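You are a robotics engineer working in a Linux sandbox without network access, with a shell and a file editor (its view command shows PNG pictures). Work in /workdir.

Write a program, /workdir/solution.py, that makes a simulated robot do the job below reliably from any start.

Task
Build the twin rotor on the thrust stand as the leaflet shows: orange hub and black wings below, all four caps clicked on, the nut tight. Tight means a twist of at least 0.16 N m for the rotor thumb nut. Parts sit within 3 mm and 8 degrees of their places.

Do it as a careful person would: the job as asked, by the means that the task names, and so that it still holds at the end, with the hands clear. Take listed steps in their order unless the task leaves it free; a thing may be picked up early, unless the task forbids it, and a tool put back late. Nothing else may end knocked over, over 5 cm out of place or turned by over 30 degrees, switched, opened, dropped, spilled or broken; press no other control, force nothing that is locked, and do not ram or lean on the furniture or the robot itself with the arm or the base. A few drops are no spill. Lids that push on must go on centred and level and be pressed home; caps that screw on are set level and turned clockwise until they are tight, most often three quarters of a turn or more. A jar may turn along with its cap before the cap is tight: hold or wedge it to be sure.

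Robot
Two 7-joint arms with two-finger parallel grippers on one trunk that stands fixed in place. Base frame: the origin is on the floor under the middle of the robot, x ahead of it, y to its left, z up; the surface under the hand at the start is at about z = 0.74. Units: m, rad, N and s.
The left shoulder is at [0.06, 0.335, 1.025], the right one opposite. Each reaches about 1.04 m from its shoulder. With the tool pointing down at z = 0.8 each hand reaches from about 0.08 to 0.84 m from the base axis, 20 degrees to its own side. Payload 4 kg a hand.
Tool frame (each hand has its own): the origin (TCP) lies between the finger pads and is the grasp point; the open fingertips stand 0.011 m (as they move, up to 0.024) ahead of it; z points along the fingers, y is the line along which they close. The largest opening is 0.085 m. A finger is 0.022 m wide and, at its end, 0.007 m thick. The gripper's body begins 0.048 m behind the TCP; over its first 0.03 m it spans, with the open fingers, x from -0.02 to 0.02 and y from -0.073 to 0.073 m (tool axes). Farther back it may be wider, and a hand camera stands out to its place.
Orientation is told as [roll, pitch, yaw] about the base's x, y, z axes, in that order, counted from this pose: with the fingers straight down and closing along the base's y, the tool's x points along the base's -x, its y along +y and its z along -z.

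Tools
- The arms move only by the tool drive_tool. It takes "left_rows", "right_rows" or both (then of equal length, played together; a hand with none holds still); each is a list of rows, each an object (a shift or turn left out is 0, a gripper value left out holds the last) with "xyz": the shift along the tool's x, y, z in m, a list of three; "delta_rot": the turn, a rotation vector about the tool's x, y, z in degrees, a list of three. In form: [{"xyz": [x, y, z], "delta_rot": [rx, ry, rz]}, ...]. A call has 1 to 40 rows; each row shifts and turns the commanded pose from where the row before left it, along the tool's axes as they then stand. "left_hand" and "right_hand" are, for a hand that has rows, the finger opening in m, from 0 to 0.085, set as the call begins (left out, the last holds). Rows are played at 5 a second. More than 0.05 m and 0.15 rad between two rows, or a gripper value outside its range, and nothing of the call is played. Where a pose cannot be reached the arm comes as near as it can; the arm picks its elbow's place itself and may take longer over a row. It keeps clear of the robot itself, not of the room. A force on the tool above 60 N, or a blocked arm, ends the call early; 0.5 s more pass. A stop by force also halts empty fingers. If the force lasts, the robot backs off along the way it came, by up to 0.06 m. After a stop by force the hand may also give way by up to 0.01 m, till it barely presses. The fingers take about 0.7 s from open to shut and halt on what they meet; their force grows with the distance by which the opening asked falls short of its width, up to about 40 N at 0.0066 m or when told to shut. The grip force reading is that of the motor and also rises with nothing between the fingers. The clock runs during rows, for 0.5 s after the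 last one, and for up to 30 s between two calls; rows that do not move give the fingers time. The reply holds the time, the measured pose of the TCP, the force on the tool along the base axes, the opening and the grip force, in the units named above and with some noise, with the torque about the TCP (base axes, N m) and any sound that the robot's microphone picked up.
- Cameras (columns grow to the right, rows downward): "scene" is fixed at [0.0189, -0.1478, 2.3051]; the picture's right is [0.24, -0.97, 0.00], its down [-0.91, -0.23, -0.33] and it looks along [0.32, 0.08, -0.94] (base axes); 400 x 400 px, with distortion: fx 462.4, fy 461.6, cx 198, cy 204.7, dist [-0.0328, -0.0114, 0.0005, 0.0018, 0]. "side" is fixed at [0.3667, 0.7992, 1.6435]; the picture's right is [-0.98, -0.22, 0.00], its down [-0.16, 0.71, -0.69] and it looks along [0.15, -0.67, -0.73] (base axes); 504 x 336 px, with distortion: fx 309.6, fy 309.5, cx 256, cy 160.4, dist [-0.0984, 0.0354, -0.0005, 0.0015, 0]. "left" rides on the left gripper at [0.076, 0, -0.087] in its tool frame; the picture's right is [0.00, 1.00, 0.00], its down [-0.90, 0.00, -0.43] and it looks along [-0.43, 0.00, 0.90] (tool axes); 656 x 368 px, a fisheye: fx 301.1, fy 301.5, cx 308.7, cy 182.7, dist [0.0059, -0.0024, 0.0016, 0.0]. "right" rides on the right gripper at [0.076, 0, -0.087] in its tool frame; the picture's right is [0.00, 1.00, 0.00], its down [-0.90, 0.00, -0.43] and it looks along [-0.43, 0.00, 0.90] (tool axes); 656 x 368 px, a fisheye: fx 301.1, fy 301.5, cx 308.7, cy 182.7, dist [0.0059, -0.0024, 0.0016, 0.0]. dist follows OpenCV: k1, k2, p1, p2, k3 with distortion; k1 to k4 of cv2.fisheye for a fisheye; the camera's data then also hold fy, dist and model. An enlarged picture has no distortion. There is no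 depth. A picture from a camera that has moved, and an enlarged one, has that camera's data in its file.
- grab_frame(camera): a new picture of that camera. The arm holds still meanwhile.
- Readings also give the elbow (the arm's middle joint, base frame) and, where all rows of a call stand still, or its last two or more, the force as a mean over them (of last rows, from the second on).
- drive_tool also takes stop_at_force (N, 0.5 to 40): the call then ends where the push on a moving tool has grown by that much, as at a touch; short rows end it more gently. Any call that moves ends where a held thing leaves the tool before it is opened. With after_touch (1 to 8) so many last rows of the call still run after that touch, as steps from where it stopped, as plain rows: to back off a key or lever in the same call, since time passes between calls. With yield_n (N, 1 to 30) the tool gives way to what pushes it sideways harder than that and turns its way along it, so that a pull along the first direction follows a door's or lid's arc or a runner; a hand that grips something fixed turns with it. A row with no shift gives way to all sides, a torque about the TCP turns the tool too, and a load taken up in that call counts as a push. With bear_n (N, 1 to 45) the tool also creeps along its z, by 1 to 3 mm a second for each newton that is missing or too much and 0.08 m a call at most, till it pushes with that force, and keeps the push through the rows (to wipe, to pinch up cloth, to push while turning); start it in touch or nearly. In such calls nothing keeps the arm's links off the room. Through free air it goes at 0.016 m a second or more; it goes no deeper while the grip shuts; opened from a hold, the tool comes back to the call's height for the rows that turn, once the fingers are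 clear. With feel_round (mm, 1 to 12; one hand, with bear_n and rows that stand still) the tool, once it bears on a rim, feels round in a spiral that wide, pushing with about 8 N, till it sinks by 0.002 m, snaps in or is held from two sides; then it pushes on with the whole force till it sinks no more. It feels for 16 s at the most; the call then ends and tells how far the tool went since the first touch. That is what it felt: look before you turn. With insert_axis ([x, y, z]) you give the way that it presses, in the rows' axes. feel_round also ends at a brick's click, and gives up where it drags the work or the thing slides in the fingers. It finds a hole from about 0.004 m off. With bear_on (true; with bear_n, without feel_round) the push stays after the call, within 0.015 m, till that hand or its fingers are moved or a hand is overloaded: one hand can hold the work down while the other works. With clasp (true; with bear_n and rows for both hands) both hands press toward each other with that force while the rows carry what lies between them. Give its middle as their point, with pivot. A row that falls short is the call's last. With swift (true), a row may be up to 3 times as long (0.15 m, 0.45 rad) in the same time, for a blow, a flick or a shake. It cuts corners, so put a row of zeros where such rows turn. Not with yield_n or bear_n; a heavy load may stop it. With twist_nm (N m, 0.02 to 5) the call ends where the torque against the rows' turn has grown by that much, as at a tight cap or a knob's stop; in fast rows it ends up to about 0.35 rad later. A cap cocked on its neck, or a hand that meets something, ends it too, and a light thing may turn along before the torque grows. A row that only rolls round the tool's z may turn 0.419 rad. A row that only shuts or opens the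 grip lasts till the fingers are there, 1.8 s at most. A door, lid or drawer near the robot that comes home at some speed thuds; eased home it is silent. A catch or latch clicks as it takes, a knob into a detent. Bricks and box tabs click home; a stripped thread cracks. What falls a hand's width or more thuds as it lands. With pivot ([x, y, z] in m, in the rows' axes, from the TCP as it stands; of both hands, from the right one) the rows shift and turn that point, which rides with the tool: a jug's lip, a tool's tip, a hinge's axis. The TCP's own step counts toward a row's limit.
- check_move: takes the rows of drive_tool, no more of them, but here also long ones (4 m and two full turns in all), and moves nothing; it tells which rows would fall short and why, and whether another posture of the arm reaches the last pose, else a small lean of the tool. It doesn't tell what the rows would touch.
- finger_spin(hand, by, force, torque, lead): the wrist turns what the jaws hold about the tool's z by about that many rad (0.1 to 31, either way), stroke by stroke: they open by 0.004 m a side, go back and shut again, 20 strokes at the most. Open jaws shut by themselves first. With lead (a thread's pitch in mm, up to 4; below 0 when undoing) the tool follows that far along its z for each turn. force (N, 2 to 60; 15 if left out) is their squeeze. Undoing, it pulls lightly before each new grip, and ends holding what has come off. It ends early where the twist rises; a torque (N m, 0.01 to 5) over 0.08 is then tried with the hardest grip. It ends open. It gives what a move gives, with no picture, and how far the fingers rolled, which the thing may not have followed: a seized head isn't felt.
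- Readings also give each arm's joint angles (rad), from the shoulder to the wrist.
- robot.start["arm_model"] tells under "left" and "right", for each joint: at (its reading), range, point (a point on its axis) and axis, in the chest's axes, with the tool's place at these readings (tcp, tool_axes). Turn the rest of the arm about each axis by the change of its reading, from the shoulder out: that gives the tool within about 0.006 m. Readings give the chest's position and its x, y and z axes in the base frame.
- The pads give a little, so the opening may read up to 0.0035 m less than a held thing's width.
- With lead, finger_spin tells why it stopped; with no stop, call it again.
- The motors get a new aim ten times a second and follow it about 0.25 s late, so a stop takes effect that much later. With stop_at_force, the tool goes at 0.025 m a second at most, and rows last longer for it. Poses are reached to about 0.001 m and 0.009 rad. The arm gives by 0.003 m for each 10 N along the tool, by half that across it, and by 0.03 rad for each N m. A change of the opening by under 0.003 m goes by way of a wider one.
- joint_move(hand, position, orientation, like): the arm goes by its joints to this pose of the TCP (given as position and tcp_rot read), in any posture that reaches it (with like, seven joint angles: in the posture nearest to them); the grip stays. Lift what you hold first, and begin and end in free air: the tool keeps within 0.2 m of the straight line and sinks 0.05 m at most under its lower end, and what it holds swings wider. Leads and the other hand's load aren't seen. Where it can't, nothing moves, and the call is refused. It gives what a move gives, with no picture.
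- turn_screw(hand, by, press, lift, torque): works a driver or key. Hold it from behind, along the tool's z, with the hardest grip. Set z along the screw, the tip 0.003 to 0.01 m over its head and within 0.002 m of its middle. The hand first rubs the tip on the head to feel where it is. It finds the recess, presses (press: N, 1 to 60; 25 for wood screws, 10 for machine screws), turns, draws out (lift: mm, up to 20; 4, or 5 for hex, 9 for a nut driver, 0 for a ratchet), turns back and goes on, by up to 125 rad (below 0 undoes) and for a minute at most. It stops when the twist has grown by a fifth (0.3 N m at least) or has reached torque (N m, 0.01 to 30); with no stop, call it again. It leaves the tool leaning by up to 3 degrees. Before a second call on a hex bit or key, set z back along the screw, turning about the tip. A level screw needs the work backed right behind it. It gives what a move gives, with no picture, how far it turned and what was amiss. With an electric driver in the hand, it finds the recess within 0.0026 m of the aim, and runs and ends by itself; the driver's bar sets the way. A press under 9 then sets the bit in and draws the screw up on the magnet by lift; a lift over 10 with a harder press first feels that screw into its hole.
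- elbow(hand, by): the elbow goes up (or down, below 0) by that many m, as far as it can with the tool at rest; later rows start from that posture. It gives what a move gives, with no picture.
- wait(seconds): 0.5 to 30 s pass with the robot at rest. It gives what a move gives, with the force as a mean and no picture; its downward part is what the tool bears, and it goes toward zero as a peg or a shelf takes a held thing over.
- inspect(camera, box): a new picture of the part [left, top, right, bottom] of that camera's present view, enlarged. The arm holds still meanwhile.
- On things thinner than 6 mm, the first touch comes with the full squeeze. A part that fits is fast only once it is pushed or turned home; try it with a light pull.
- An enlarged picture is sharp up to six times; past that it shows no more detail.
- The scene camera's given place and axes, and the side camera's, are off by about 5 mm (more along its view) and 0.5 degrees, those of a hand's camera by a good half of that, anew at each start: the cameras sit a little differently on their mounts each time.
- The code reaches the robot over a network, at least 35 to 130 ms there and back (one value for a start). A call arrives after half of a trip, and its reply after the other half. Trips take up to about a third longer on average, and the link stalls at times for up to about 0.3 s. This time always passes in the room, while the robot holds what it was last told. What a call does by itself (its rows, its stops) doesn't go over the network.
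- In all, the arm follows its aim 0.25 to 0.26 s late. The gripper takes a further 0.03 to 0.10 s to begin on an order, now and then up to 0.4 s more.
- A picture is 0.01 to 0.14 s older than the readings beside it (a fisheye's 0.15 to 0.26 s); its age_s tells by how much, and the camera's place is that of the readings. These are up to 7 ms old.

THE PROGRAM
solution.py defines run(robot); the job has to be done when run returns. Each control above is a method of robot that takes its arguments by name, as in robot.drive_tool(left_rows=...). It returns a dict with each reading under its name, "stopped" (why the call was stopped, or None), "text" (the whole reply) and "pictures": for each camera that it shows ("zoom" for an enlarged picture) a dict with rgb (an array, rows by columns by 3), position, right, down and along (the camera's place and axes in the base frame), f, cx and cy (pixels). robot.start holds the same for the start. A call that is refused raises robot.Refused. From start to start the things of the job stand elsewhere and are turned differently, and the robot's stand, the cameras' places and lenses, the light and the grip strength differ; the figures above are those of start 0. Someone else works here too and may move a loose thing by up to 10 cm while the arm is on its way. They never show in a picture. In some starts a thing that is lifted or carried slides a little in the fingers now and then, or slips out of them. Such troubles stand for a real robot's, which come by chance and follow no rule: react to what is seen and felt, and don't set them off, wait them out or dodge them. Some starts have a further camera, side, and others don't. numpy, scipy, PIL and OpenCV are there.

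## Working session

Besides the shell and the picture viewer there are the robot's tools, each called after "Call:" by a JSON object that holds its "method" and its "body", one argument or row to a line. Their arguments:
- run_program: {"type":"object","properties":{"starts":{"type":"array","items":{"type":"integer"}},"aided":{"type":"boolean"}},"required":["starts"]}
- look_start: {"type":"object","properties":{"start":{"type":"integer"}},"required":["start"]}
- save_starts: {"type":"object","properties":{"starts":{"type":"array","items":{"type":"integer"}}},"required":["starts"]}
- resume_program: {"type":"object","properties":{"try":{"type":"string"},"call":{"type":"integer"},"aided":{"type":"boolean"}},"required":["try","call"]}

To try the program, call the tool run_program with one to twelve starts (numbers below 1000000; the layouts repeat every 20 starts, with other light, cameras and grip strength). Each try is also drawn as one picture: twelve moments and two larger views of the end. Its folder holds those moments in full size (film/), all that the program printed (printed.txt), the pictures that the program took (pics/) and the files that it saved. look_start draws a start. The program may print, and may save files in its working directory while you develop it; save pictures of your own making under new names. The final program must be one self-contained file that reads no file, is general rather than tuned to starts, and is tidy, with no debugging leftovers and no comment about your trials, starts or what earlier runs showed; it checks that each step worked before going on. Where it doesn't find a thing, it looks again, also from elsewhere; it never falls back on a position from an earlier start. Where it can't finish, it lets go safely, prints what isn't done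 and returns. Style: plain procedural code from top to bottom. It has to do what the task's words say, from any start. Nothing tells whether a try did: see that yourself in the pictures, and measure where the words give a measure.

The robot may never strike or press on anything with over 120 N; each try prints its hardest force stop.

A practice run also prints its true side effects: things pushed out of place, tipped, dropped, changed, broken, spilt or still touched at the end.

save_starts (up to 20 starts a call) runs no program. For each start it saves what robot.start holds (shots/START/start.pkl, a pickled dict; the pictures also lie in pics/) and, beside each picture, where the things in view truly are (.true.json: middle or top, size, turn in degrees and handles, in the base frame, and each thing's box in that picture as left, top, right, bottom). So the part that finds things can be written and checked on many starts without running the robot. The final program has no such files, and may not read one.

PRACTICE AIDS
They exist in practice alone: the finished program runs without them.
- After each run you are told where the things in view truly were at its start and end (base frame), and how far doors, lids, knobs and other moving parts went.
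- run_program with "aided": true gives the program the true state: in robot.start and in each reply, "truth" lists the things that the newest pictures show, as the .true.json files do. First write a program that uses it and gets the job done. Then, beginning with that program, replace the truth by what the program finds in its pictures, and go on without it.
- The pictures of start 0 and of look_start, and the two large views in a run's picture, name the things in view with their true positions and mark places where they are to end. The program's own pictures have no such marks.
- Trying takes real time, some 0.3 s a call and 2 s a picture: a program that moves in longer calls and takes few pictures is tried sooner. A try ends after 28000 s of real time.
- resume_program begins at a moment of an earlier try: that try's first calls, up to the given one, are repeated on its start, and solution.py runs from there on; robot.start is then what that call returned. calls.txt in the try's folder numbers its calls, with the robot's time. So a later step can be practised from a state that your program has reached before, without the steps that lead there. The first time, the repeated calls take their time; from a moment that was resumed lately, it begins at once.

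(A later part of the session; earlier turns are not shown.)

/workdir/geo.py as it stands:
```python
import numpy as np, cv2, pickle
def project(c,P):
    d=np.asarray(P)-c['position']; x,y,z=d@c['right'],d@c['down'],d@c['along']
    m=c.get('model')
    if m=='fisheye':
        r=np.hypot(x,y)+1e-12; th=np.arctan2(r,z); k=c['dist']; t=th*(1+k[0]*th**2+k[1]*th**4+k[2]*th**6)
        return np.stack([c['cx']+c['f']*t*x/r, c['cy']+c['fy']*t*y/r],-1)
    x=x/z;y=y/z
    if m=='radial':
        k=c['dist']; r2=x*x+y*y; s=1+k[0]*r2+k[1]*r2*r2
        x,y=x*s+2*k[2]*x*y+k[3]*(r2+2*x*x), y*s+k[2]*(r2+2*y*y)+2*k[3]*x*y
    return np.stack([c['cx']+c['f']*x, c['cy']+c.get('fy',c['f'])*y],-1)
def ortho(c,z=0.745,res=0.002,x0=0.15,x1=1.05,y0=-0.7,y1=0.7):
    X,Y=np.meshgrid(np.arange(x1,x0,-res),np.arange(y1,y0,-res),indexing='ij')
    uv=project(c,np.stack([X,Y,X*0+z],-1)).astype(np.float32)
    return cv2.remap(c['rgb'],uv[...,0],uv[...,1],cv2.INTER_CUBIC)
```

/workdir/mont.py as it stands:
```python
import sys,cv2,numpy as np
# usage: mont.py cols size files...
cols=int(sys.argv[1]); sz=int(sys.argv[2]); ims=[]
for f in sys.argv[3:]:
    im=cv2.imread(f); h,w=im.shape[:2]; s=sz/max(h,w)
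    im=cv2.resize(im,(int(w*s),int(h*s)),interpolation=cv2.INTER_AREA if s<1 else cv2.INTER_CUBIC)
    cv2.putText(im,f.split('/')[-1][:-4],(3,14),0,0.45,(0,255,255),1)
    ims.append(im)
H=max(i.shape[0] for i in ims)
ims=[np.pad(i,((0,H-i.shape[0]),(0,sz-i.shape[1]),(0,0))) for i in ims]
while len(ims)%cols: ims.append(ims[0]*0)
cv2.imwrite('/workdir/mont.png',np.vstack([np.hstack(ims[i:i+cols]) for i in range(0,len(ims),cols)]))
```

View /workdir/mont.png

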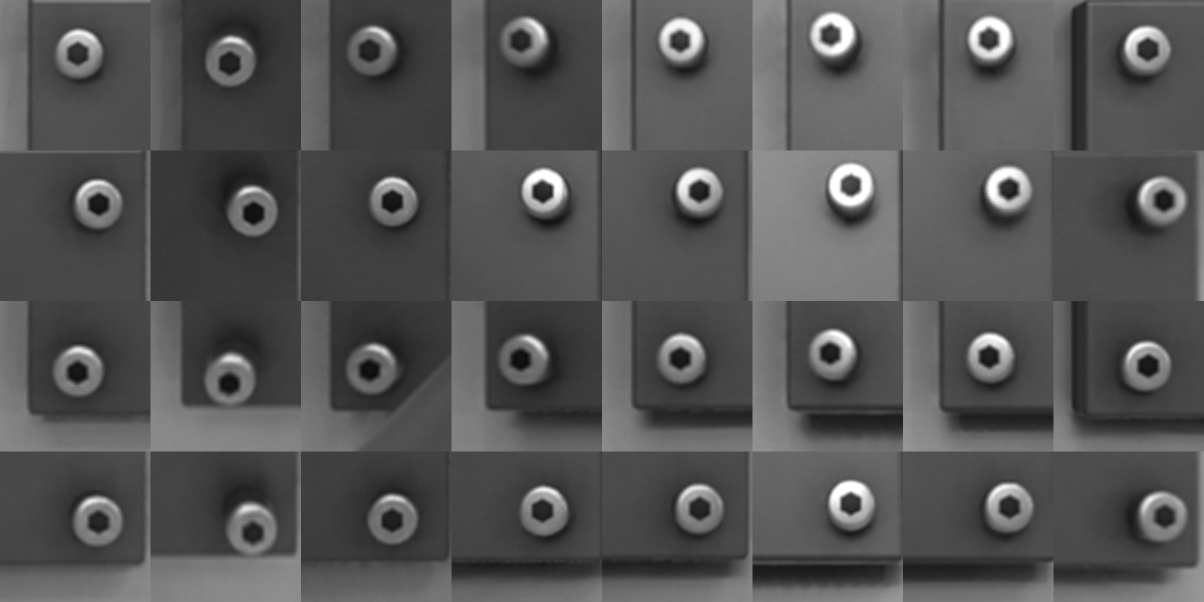

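```bash
cd /workdir; cat > base.py <<'E'
import numpy as np, cv2, pickle, time
from scipy.spatial.transform import Rotation as Rot
np.set_printoptions(precision=4,suppress=True,linewidth=170)
T0=time.time()
R0 = np.diag([-1.0, 1.0, -1.0])
S = {}
AIM = {}
def upd(r):
    S.update({k: v for k, v in r.items() if k != 'pictures'}); return r
def pose(h):
    return np.array(S[h + '_position']), Rot.from_euler('xyz', S[h + '_tcp_rot']).as_matrix() @ R0
def ori(yaw=0, pitch=0, roll=0):
    return Rot.from_euler('xyz', [roll, pitch, yaw], degrees=True).as_matrix() @ R0
def go(robot, h, p, yaw=None, pitch=None, hand=None, step=0.045, settle=0, **kw):
    p0, y0, t0 = AIM.get(h, (pose(h)[0], 0, 0))
    Ra = ori(y0, t0)
    yaw = y0 if yaw is None else yaw
    pitch = t0 if pitch is None else pitch
    p = np.array(p, float)
    n = int(max(1, np.ceil(np.linalg.norm(p - p0) / step), np.ceil(np.hypot(yaw - y0, pitch - t0) / 7.5)))
    rows = []
    for i in range(1, n + 1):
        Rb = ori(y0 + (yaw - y0) * i / n, t0 + (pitch - t0) * i / n)
        rows.append({'xyz': (Ra.T @ (p - p0) / n).tolist(), 'delta_rot': Rot.from_matrix(Ra.T @ Rb).as_rotvec(degrees=True).tolist()})
        Ra = Rb
    rows += [{'xyz': [0, 0, 0]}] * settle
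    AIM[h] = (p, yaw, pitch)
    while rows:
        a = {h + '_rows': rows[:40]}
        if hand is not None: a[h + '_hand'] = hand
        r = upd(robot.drive_tool(**a, **kw)); rows = rows[40:]
    q, Rq = pose(h)
    print('go', h, np.round(p, 4), yaw, pitch, 'err mm', np.round((q - p) * 1000, 1), 'mrad', np.round(Rot.from_matrix(Rq @ Ra.T).as_rotvec() * 1000), r['stopped'], 'j', S[h + '_joint angles'], 't', S['t'], 'real', round(time.time()-T0,1))
    if np.linalg.norm(q-p)>0.006 or Rot.from_matrix(Rq @ Ra.T).magnitude()>0.03:
        e=np.degrees(S[h+'_tcp_rot']); AIM[h]=(q, yaw+(e[2]-yaw+180)%360-180, e[1])
    return r
def save(name, pic, h=None):
    pic = dict(pic)
    if h: pic['tool'] = pose(h); pic['hand'] = h; pic['width'] = S[h + '_width']; pic['tools']={a:pose(a) for a in ('left','right')}
    cv2.imwrite(name + '.png', pic['rgb'][:, :, ::-1]); pickle.dump(pic, open(name + '.pkl', 'wb'))
CAMP = np.array([0.076, 0, -0.087])
CAMR = np.array([[0, 1, 0], [-0.902, 0, -0.4315], [-0.4315, 0, 0.902]]).T
def zoom(robot, h, P, rad, name):
    p, R = pose(h); c = robot.start['pictures'][h]
    x, y, z = CAMR.T @ (R.T @ (np.array(P) - p) - CAMP)
    r = np.hypot(x, y); th = np.arctan2(r, z)
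    u, v = c['cx'] + c['f'] * th * x / r, c['cy'] + c['f'] * th * y / r
    half = min(183, c['f'] * np.arctan(rad / np.hypot(r, z)))
    u = np.clip(u, half, 656 - half); v = np.clip(v, half, 368 - half)
    r = upd(robot.inspect(camera=h, box=[int(u - half), int(v - half), int(u + half), int(v + half)]))
    save(name, r['pictures']['zoom'], h); return r
def view(robot, h, P, dist, yaw, pitch, rad, name, off=-8):
    R = ori(yaw, pitch)
    d = R @ CAMR @ np.array([0, np.sin(np.radians(off)), np.cos(np.radians(off))])
    go(robot, h, np.array(P) - dist * d - R @ CAMP, yaw, pitch, settle=3)
    return zoom(robot, h, P, rad, name)
E
cat base.py > solution.py; cat >> solution.py <<'E'
def run(robot):
    upd(robot.start)
    go(robot,'left',[0.42,0.25,1.05],0,0)
    go(robot,'right',[0.55,-0.15,1.0],20,-30)
    view(robot,'right',[0.757,0.002,0.748],0.25,30,-20,.07,'panel0')
    view(robot,'right',[0.757,0.002,0.748],0.2,70,-35,.07,'panel1')
    go(robot,'right',[0.5,-0.15,1.0],50,-30)
    view(robot,'right',[0.555,0.02,0.92],0.17,50,-50,.03,'tip0')
    p=np.array([0.53,-0.05,1.0]); go(robot,'right',p,40,-30)
    print('tests')
    for d in [(0,0,0),(0,0,-1),(0,0,-1),(0,0,-1),(0,0,-2),(0,0,-2),(.4,0,0),(.4,0,0),(.4,0,0),(.4,0,0),(0,.4,0),(0,.4,0),(0,.4,0),(0,-.4,0),(0,-.4,0),(0,-.4,0),(0,0,5),(0,0,-5),(0,0,5),(0,0,-5),(0,0,-5),(0,0,-5),(0,0,-10)]:
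        p=p+np.array(d)/1000; go(robot,'right',p)
    print('slow')
    for d in [(0,0,-10),(0,0,-10),(0,0,-5),(0,0,-2),(0,0,-2),(0.5,0,-2),(0.5,0,-2)]:
        p=p+np.array(d)/1000; go(robot,'right',p,step=0.001)
    print('force')
    for d in [(0,0,-10),(0,0,-10),(0,0,-5),(0,0,-2),(0,0,-2),(0.5,0,-2),(0.5,0,-2)]:
        p=p+np.array(d)/1000; go(robot,'right',p,stop_at_force=4)
    go(robot,'right',[0.42,-0.1,1.1],90,-60)
    go(robot,'left',[0.42,0.2,1.05],0,0,settle=3)
    zoom(robot,'right',[0.42,0.2,1.17],0.2,'g0')
    zoom(robot,'right',[0.42,0.2,1.1],0.1,'g0z')
    go(robot,'left',[0.42,0.2,1.05],90,0,settle=3,hand=0.02)
    zoom(robot,'right',[0.42,0.2,1.17],0.2,'g1')
    zoom(robot,'right',[0.42,0.2,1.08],0.07,'g1z')
    zoom(robot,'left',[0.42,0.2,1.05],0.05,'f20')
    go(robot,'left',[0.42,0.2,1.05],180,0,settle=3,hand=0.0)
    zoom(robot,'right',[0.42,0.2,1.08],0.07,'g2z')
    go(robot,'left',[0.42,0.2,1.05],270,0,settle=3,hand=0.05)
    zoom(robot,'right',[0.42,0.2,1.17],0.2,'g3')
    zoom(robot,'right',[0.42,0.2,1.08],0.07,'g3z')
    zoom(robot,'left',[0.42,0.2,1.05],0.05,'f50')
E
```

```text
(no output)
```

Call:
{"method": "run_program", "body": {
  "starts": [0],
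  "aided": true
}}

```text
start 0: the program ran to its end; ended at 65 s after 61 calls; force stops 0; side effects: none; picture: runs/008_start0/film.png
truly, at the start (base frame, m): ring motor middle [0.381, -0.043, 0.75], turned 1.0 degrees; orange rotor hub middle [0.617, 0.228, 0.757], turned 19.0 degrees; black rotor wing middle [0.385, 0.061, 0.744], turned 1.0 degrees; black rotor wing middle [0.483, 0.388, 0.746], turned 78.0 degrees; spacer sleeve middle [0.477, -0.072, 0.75], turned 12.0 degrees; ring motor middle [0.479, 0.124, 0.75], turned 113.0 degrees; blue rotor hub middle [0.614, -0.453, 0.757], turned 102.0 degrees; white rotor wing middle [0.443, -0.418, 0.744], turned -115.0 degrees; white rotor wing middle [0.79, -0.267, 0.744], turned -72.0 degrees; solar panel middle [0.757, 0.002, 0.748], turned -19.0 degrees; pin cap middle [0.56, 0.419, 0.747], turned 77.0 degrees; pin cap middle [0.362, 0.119, 0.747], turned -121.0 degrees; pin cap middle [0.334, -0.174, 0.747], turned 17.0 degrees; pin cap middle [0.476, -0.017, 0.747], turned -136.0 degrees; rotor thumb nut middle [0.648, 0.032, 0.748], turned -130.0 degrees; wing rest middle [0.47, 0.249, 0.745], turned 78.0 degrees
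truly, at the end (base frame, m): ring motor middle [0.381, -0.043, 0.75], turned 1.0 degrees; orange rotor hub middle [0.617, 0.228, 0.757], turned 19.0 degrees; black rotor wing middle [0.385, 0.061, 0.744], turned 1.0 degrees; black rotor wing middle [0.483, 0.388, 0.746], turned 78.0 degrees; spacer sleeve middle [0.477, -0.072, 0.75], turned 12.0 degrees; ring motor middle [0.479, 0.124, 0.75], turned 113.0 degrees; blue rotor hub middle [0.614, -0.453, 0.757], turned 102.0 degrees; white rotor wing middle [0.443, -0.418, 0.744], turned -115.0 degrees; white rotor wing middle [0.79, -0.267, 0.744], turned -72.0 degrees; solar panel middle [0.757, 0.002, 0.748], turned -19.0 degrees; pin cap middle [0.56, 0.419, 0.747], turned 77.0 degrees; pin cap middle [0.362, 0.119, 0.747], turned -121.0 degrees; pin cap middle [0.334, -0.174, 0.747], turned 17.0 degrees; pin cap middle [0.476, -0.017, 0.747], turned -136.0 degrees; rotor thumb nut middle [0.648, 0.032, 0.748], turned -130.0 degrees; wing rest middle [0.47, 0.249, 0.745], turned 78.0 degrees
16 -0.05    0.946 ] 40 -30 err mm [-1.2  0.7 -1.1] mrad [ 3. -4. -0.] None j [-0.346, 0.997, -1.567, 1.871, 1.44, 1.051, 2.217] t 39.3 real 44.7
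go right [ 0.5316 -0.05    0.944 ] 40 -30 err mm [-1.9  1.9 -0.9] mrad [ 3. -4. -0.] None j [-0.342, 0.998, -1.562, 1.874, 1.445, 1.049, 2.211] t 40.5 real 46.3
go right [ 0.5321 -0.05    0.942 ] 40 -30 err mm [-0.9  1.2 -0.4] mrad [ 4. -4.  0.] None j [-0.344, 1.002, -1.559, 1.873, 1.447, 1.045, 2.213] t 41.6 real 47.5
go right [ 0.5326 -0.05    0.94  ] 40 -30 err mm [-1.3  1.1 -0.3] mrad [ 3. -4. -0.] None j [-0.342, 1.004, -1.555, 1.876, 1.452, 1.042, 2.21] t 42.8 real 48.5
force
go right [ 0.5326 -0.05    0.93  ] 40 -30 err mm [-2.1  0.9 -0.6] mrad [ 5. -3. -0.] None j [-0.339, 1.012, -1.536, 1.894, 1.478, 1.028, 2.187] t 43.8 real 49.4
go right [ 0.5326 -0.05    0.92  ] 40 -30 err mm [-2.   0.6 -0.6] mrad [ 3. -4. -0.] None j [-0.333, 1.025, -1.515, 1.906, 1.503, 1.012, 2.168] t 44.8 real 50.5
go right [ 0.5326 -0.05    0.915 ] 40 -30 err mm [-1.6  0.8 -0.1] mrad [ 6. -5.  1.] None j [-0.332, 1.03, -1.506, 1.911, 1.517, 1.005, 2.159] t 45.6 real 51.7
go right [ 0.5326 -0.05    0.913 ] 40 -30 err mm [-1.6  0.6 -0.2] mrad [ 6. -5.  1.] None j [-0.332, 1.031, -1.503, 1.915, 1.522, 1.004, 2.154] t 46.3 real 52.4
go right [ 0.5326 -0.05    0.911 ] 40 -30 err mm [-1.7  0.8 -0.5] mrad [ 3. -4. -0.] None j [-0.33, 1.033, -1.497, 1.918, 1.527, 1.0, 2.15] t 47.1 real 53.2
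go right [ 0.5331 -0.05    0.909 ] 40 -30 err mm [-1.9  0.4 -1.1] mrad [ 3. -4. -0.] None j [-0.328, 1.037, -1.492, 1.92, 1.534, 0.997, 2.147] t 47.9 real 54.0
go right [ 0.5336 -0.05    0.907 ] 40 -30 err mm [-1.6  0.5 -0.1] mrad [ 3. -4. -0.] None j [-0.328, 1.049, -1.501, 1.918, 1.543, 1.011, 2.145] t 48.7 real 54.8
go right [ 0.42 -0.1   1.1 ] 90 -60 err mm [-1.1 -1.1 -0.5] mrad [ 7. -1.  0.] None j [-0.344, 1.728, -2.772, 1.925, 1.299, 1.686, 3.061] t 51.2 real 57.0
go left [0.42 0.2  1.05] 0 0 err mm [-0.3  0.8  0.5] mrad [0. 0. 0.] None j [-0.03, 0.216, -0.463, 1.625, 0.099, 1.323, 2.695] t 52.8 real 58.7
go left [0.42 0.2  1.05] 90 0 err mm [ 0.1  0.4 -0.3] mrad [-2. -2. -2.] None j [0.138, 0.197, -0.25, 1.632, 0.051, 1.316, 1.176] t 56.6 real 67.9
go left [0.42 0.2  1.05] 180 0 err mm [-0.3  0.3 -0.8] mrad [ 3.  4. -4.] None j [0.297, 0.192, -0.058, 1.634, 0.014, 1.321, -0.354] t 60.6 real 78.3
go left [0.42 0.2  1.05] 270 0 err mm [-0.4  0.4  0.1] mrad [-0. -3. -0.] None j [0.447, 0.182, 0.126, 1.644, -0.023, 1.316, -1.888] t 64.3 real 83.6
```

```bash
cd /workdir/runs/008_start0; sed 's/None j.*] t/t/' printed.txt; python3 ../../mont.py 4 490 g*.png f20.png f50.png panel0.png tip0.png
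```

```text
go left [0.42 0.25 1.05] 0 0 err mm [-0.4  0.6  0. ] mrad [-2.  0.  0.] t 1.2 real 1.4
go right [ 0.55 -0.15  1.  ] 20 -30 err mm [-0.3 -0.1 -2.2] mrad [ 1.  5. -3.] t 2.8 real 2.9
go right [ 0.7126 -0.0236  0.8904] 30 -20 err mm [ 0.8  0.  -0.5] mrad [-2. -1. -2.] t 5.2 real 4.8
go right [ 0.741  -0.0418  0.8419] 70 -35 err mm [-11.6   7.8  22. ] mrad [-106.   59. -319.] t 7.2 real 9.3
go right [ 0.5  -0.15  1.  ] 50 -30 err mm [-0.3  0.3  0.6] mrad [ 1. -4. -3.] t 9.4 real 13.3
go right [ 0.5282 -0.0119  0.9872] 50 -50 err mm [ 0.3  0.8 -0.8] mrad [ 3. -2.  0.] t 11.4 real 15.0
go right [ 0.53 -0.05  1.  ] 40 -30 err mm [-0.3  1.4 -1.5] mrad [ 6. -5.  1.] t 12.7 real 18.4
tests
go right [ 0.53 -0.05  1.  ] 40 -30 err mm [-0.2  1.3 -1.5] mrad [ 3. -4. -0.] t 13.5 real 19.2
go right [ 0.53  -0.05   0.999] 40 -30 err mm [-0.2  1.3 -0.4] mrad [ 5. -6. -0.] t 14.3 real 19.9
go right [ 0.53  -0.05   0.998] 40 -30 err mm [-1.1  0.8 -1.5] mrad [ 5. -6. -0.] t 15.1 real 20.6
go right [ 0.53  -0.05   0.997] 40 -30 err mm [-1.2  0.8 -1.1] mrad [ 5. -6. -0.] t 15.8 real 21.3
go right [ 0.53  -0.05   0.995] 40 -30 err mm [-0.9  0.7 -0.6] mrad [ 5. -6. -0.] t 16.6 real 22.0
go right [ 0.53  -0.05   0.993] 40 -30 err mm [-1.1  0.7 -0.8] mrad [ 3. -4. -0.] t 17.4 real 23.2
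go right [ 0.5304 -0.05    0.993 ] 40 -30 err mm [-1.5  0.7 -0.6] mrad [ 5. -6. -0.] t 18.2 real 23.9
go right [ 0.5308 -0.05    0.993 ] 40 -30 err mm [-0.7  1.1 -0.9] mrad [ 3. -4. -0.] t 18.9 real 24.6
go right [ 0.5312 -0.05    0.993 ] 40 -30 err mm [-1.2  1.1 -0.9] mrad [ 3. -4. -0.] t 19.7 real 25.4
go right [ 0.5316 -0.05    0.993 ] 40 -30 err mm [-0.5  1.4 -0.8] mrad [ 3. -4. -0.] t 20.5 real 26.1
go right [ 0.5316 -0.0496  0.993 ] 40 -30 err mm [-0.5  0.9 -0.8] mrad [ 3. -4. -0.] t 21.3 real 26.8
go right [ 0.5316 -0.0492  0.993 ] 40 -30 err mm [-0.5  0.5 -0.7] mrad [ 5. -6. -0.] t 22.1 real 27.5
go right [ 0.5316 -0.0488  0.993 ] 40 -30 err mm [-0.5  0.1 -0.7] mrad [ 5. -6. -0.] t 22.8 real 28.7
go right [ 0.5316 -0.0492  0.993 ] 40 -30 err mm [-0.5  0.5 -0.7] mrad [ 5. -6. -0.] t 23.6 real 29.4
go right [ 0.5316 -0.0496  0.993 ] 40 -30 err mm [-0.5  0.9 -0.7] mrad [ 5. -6. -0.] t 24.4 real 30.2
go right [ 0.5316 -0.05    0.993 ] 40 -30 err mm [-0.5  1.3 -0.7] mrad [ 5. -6. -0.] t 25.2 real 30.9
go right [ 0.5316 -0.05    0.998 ] 40 -30 err mm [-1.   1.2 -0.1] mrad [ 3. -4. -2.] t 25.9 real 31.6
go right [ 0.5316 -0.05    0.993 ] 40 -30 err mm [-0.6  1.4 -0.3] mrad [ 4. -5. -0.] t 26.7 real 32.4
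go right [ 0.5316 -0.05    0.998 ] 40 -30 err mm [-1.2  1.5 -0.9] mrad [ 5. -3. -1.] t 27.5 real 33.1
go right [ 0.5316 -0.05    0.993 ] 40 -30 err mm [-0.5  1.6 -0.5] mrad [ 5. -6. -0.] t 28.3 real 34.3
go right [ 0.5316 -0.05    0.988 ] 40 -30 err mm [-0.5  1.3  0.2] mrad [ 5. -6. -0.] t 29.1 real 35.1
go right [ 0.5316 -0.05    0.983 ] 40 -30 err mm [-1.   1.9 -0.2] mrad [ 5. -3.  1.] t 30.0 real 36.0
go right [ 0.5316 -0.05    0.973 ] 40 -30 err mm [-0.7  1.3 -1.1] mrad [ 3. -4. -0.] t 30.8 real 36.8
slow
go right [ 0.5316 -0.05    0.963 ] 40 -30 err mm [-1.1  1.1 -0.7] mrad [ 5. -3. -1.] t 33.5 real 39.0
go right [ 0.5316 -0.05    0.953 ] 40 -30 err mm [-1.5  1.  -1.5] mrad [ 4. -4.  0.] t 36.3 real 41.6
go right [ 0.5316 -0.05    0.948 ] 40 -30 err mm [-1.4  0.8 -1.1] mrad [ 4. -4.  0.] t 38.1 real 43.6
go right [ 0.5316 -0.05    0.946 ] 40 -30 err mm [-1.2  0.7 -1.1] mrad [ 3. -4. -0.] t 39.3 real 44.7
go right [ 0.5316 -0.05    0.944 ] 40 -30 err mm [-1.9  1.9 -0.9] mrad [ 3. -4. -0.] t 40.5 real 46.3
go right [ 0.5321 -0.05    0.942 ] 40 -30 err mm [-0.9  1.2 -0.4] mrad [ 4. -4.  0.] t 41.6 real 47.5
go right [ 0.5326 -0.05    0.94  ] 40 -30 err mm [-1.3  1.1 -0.3] mrad [ 3. -4. -0.] t 42.8 real 48.5
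force
go right [ 0.5326 -0.05    0.93  ] 40 -30 err mm [-2.1  0.9 -0.6] mrad [ 5. -3. -0.] t 43.8 real 49.4
go right [ 0.5326 -0.05    0.92  ] 40 -30 err mm [-2.   0.6 -0.6] mrad [ 3. -4. -0.] t 44.8 real 50.5
go right [ 0.5326 -0.05    0.915 ] 40 -30 err mm [-1.6  0.8 -0.1] mrad [ 6. -5.  1.] t 45.6 real 51.7
go right [ 0.5326 -0.05    0.913 ] 40 -30 err mm [-1.6  0.6 -0.2] mrad [ 6. -5.  1.] t 46.3 real 52.4
go right [ 0.5326 -0.05    0.911 ] 40 -30 err mm [-1.7  0.8 -0.5] mrad [ 3. -4. -0.] t 47.1 real 53.2
go right [ 0.5331 -0.05    0.909 ] 40 -30 err mm [-1.9  0.4 -1.1] mrad [ 3. -4. -0.] t 47.9 real 54.0
go right [ 0.5336 -0.05    0.907 ] 40 -30 err mm [-1.6  0.5 -0.1] mrad [ 3. -4. -0.] t 48.7 real 54.8
go right [ 0.42 -0.1   1.1 ] 90 -60 err mm [-1.1 -1.1 -0.5] mrad [ 7. -1.  0.] t 51.2 real 57.0
go left [0.42 0.2  1.05] 0 0 err mm [-0.3  0.8  0.5] mrad [0. 0. 0.] t 52.8 real 58.7
go left [0.42 0.2  1.05] 90 0 err mm [ 0.1  0.4 -0.3] mrad [-2. -2. -2.] t 56.6 real 67.9
go left [0.42 0.2  1.05] 180 0 err mm [-0.3  0.3 -0.8] mrad [ 3.  4. -4.] t 60.6 real 78.3
go left [0.42 0.2  1.05] 270 0 err mm [-0.4  0.4  0.1] mrad [-0. -3. -0.] t 64.3 real 83.6
```

View /workdir/mont.png

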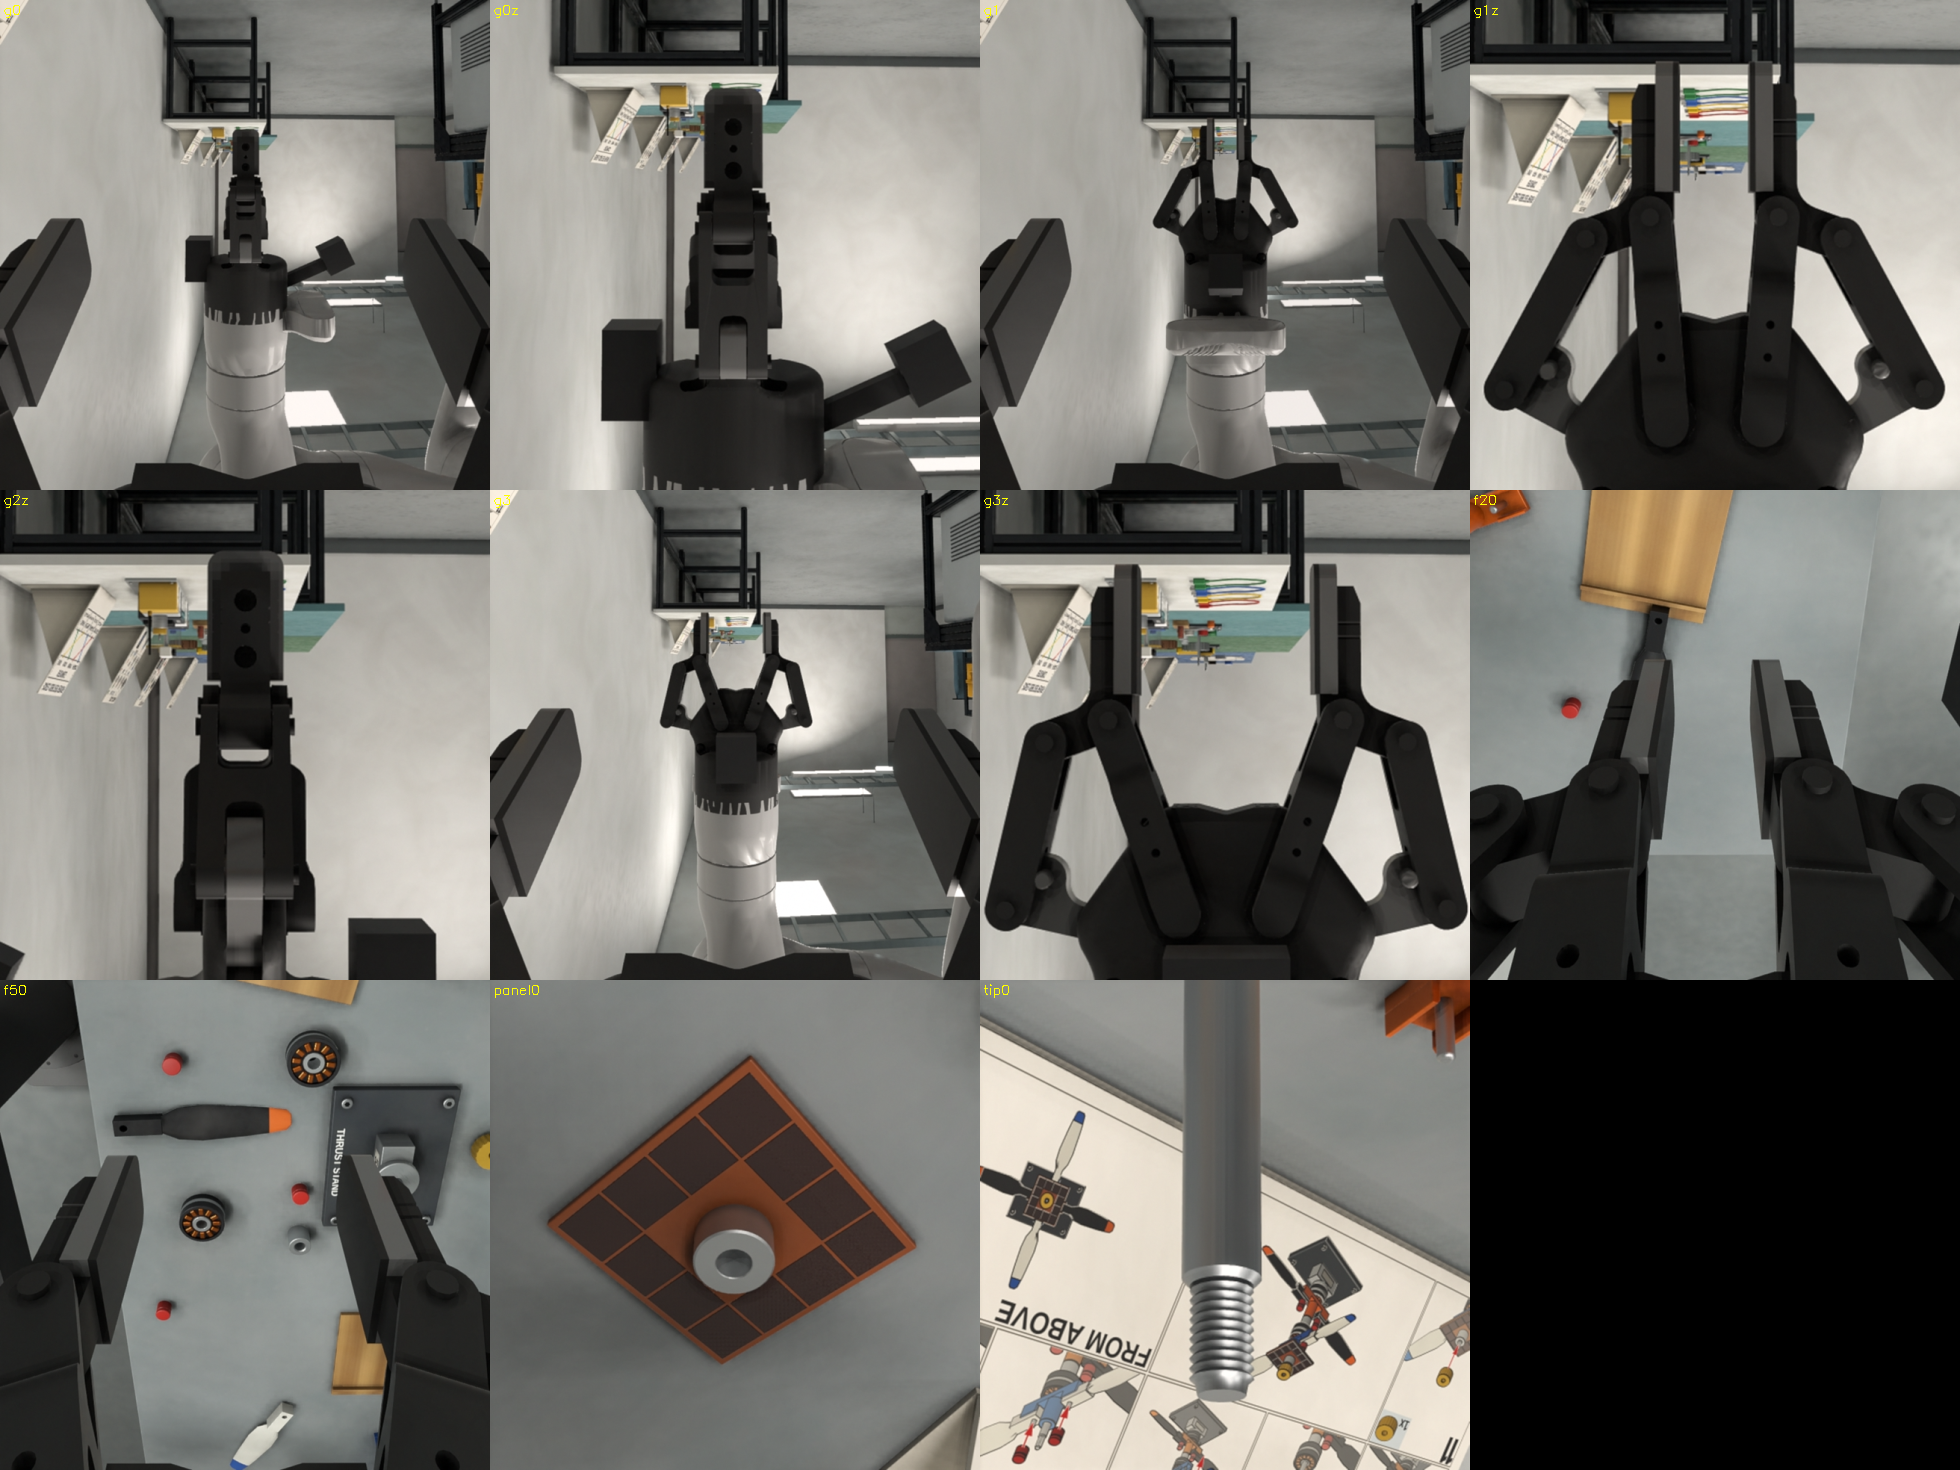

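```bash
cd /workdir; cat >> geo.py <<'E'
from scipy.spatial.transform import Rotation as Rot
def axes(c): return np.stack([c['right'],c['down'],c['along']],1)
def load(f,cal=True):
    c=pickle.load(open(f,'rb'))
    if cal and c.get('hand')=='right':
        B=Rot.from_rotvec([0.0019,0.0012,-0.0015]).as_matrix()@axes(c); p=c['position']-[0.0013,-0.0002,0.0007]
        x=CAL; B2=B@Rot.from_rotvec(x[3:6]).as_matrix()
        c=dict(c,position=p+B@x[:3],right=B2[:,0],down=B2[:,1],along=B2[:,2])
    return c
CAL=np.array([0,-0.0018,0.0,-0.002,0.002,0.0005])
def plane(c,O,U,V,ur,vr,res,grid=0.01,gain=1.0):
    us=np.arange(ur[0],ur[1],res); vs=np.arange(vr[1],vr[0],-res)
    a,b=np.meshgrid(us,vs)
    uv=project(c,np.array(O)+a[...,None]*np.array(U)+b[...,None]*np.array(V)).astype(np.float32)
    im=cv2.remap(c['rgb'],uv[...,0],uv[...,1],cv2.INTER_CUBIC)
    im=(255*(im/255.)**gain).astype(np.uint8); o=im.copy()
    for g in np.arange(np.ceil(ur[0]/grid)*grid,ur[1],grid):
        x=int(round((g-ur[0])/res)); cv2.line(o,(x,0),(x,len(vs)),(0,255,255),1); cv2.putText(im,f'{g*1000:.0f}',(x+1,10),0,0.35,(255,255,0),1);cv2.putText(o,f'{g*1000:.0f}',(x+1,10),0,0.35,(255,255,0),1)
    for g in np.arange(np.ceil(vr[0]/grid)*grid,vr[1],grid):
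        y=int(round((vr[1]-g)/res)); cv2.line(o,(0,y),(len(us),y),(0,255,255),1); cv2.putText(im,f'{g*1000:.0f}',(0,y-1),0,0.35,(255,255,0),1);cv2.putText(o,f'{g*1000:.0f}',(0,y-1),0,0.35,(255,255,0),1)
    return cv2.addWeighted(im,0.7,o,0.3,0)
def show(ims,cols=None):
    cols=cols or len(ims); H=max(i.shape[0] for i in ims); W=max(i.shape[1] for i in ims)
    ims=[np.pad(i,((0,H-i.shape[0]),(0,W-i.shape[1]),(0,0))) for i in ims]
    while len(ims)%cols: ims.append(ims[0]*0)
    cv2.imwrite('/workdir/mont.png',np.vstack([np.hstack(ims[i:i+cols]) for i in range(0,len(ims),cols)])[:,:,::-1])
E
python3 - <<'E'
from geo import *
ims=[]
for n,ax in (('g0',0),('g1',1),('g3',1)):
    c=load(f'runs/008_start0/{n}.pkl'); p,R=c['tools']['left']
    ims.append(plane(c,p,R[:,ax],-R[:,2],(-.09,.11),(-.04,.24),0.0003,gain=0.6))
show(ims)
E
```

```text
(no output)
```

View /workdir/mont.png

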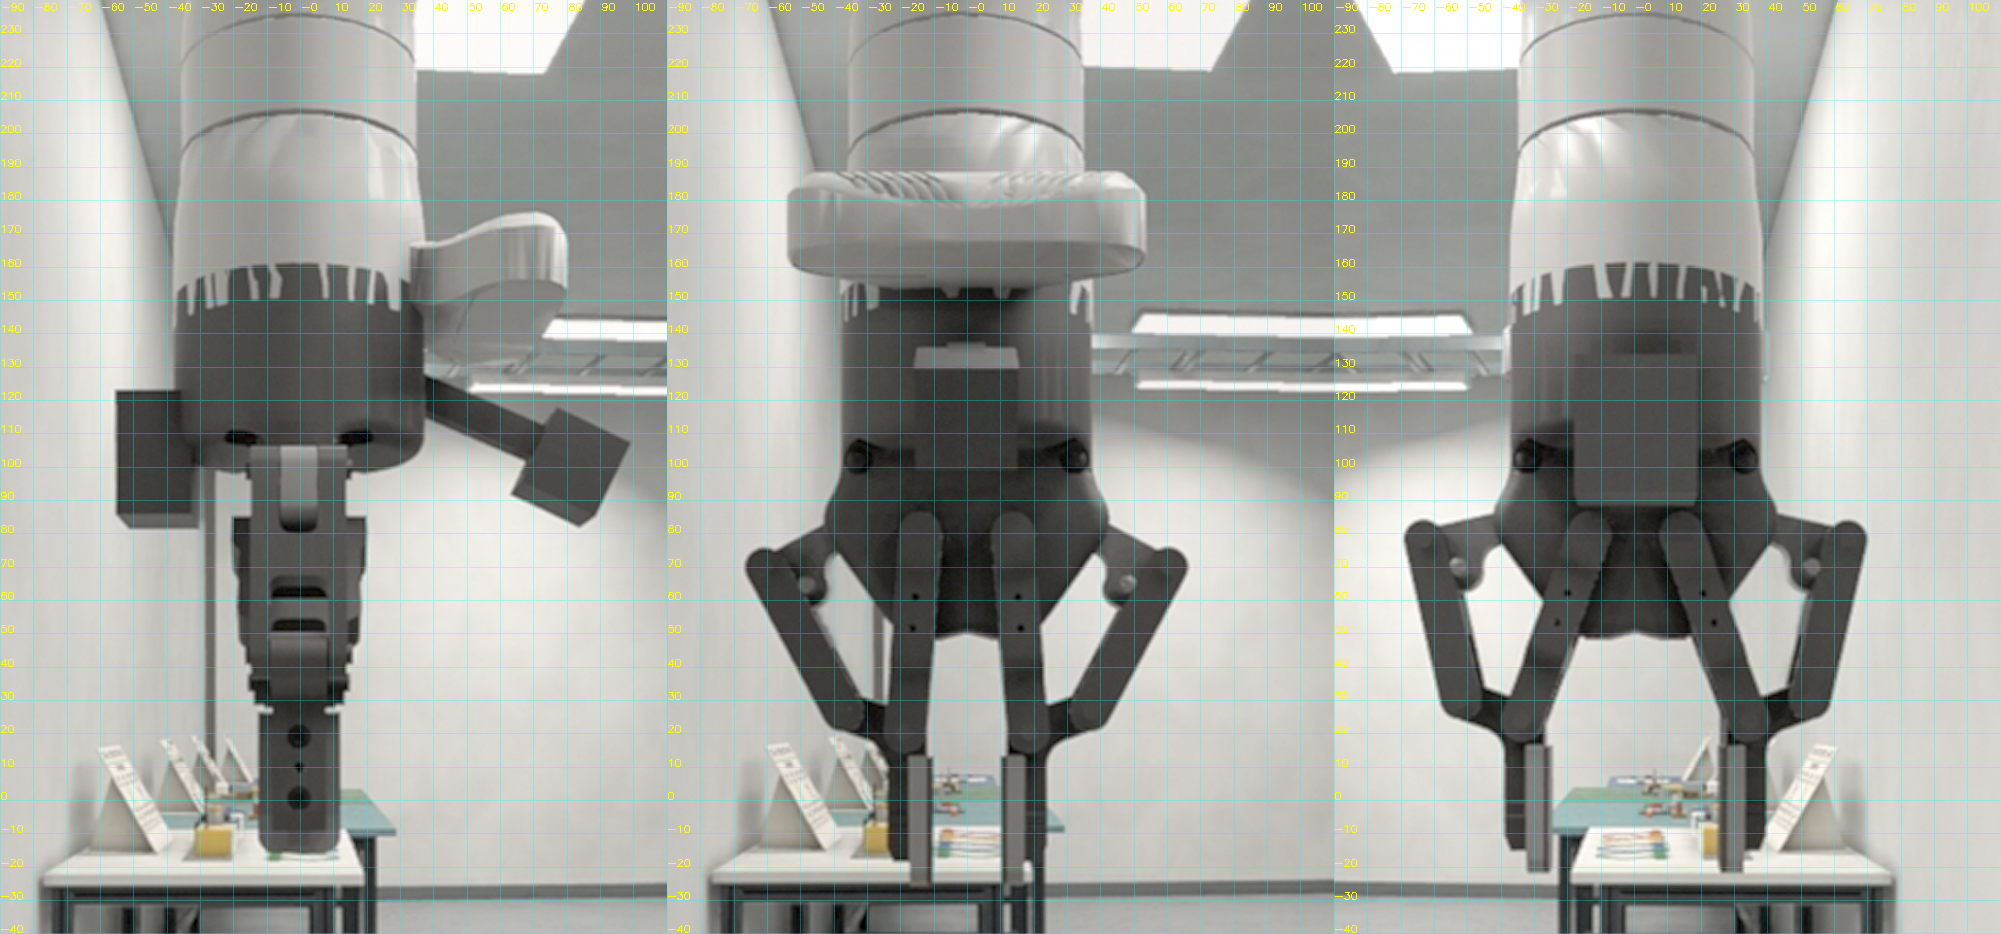

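```bash
cd /workdir; python3 - <<'E'
from geo import *
A=np.array([0.5548,0.0201,0.74]); Z=[0,0,1]
def side(c,O,ur,vr,res,grid):
    d=O-c['position']; u=np.cross(d,Z); u/=np.linalg.norm(u)
    return plane(c,O,u,Z,ur,vr,res,grid,0.8)
ims=[side(load('runs/008_start0/tip0.pkl'),A,(-.02,.02),(.17,.23),0.0001,0.005),
 side(load('runs/006_start0/sr1.pkl'),A,(-.08,.08),(-.02,.1),0.0002,0.01),
 plane(load('runs/006_start0/sr4.pkl'),A+[0,0,.012],[0,1,0],[1,0,0],(-.08,.08),(-.06,.06),0.0002,0.01,0.7)]
show(ims)
E
cd runs/007_start0; cp ../../mont.png ../../mont2.png;  python3 ../../mont.py 3 620 q*.png
```

```text
(no output)
```

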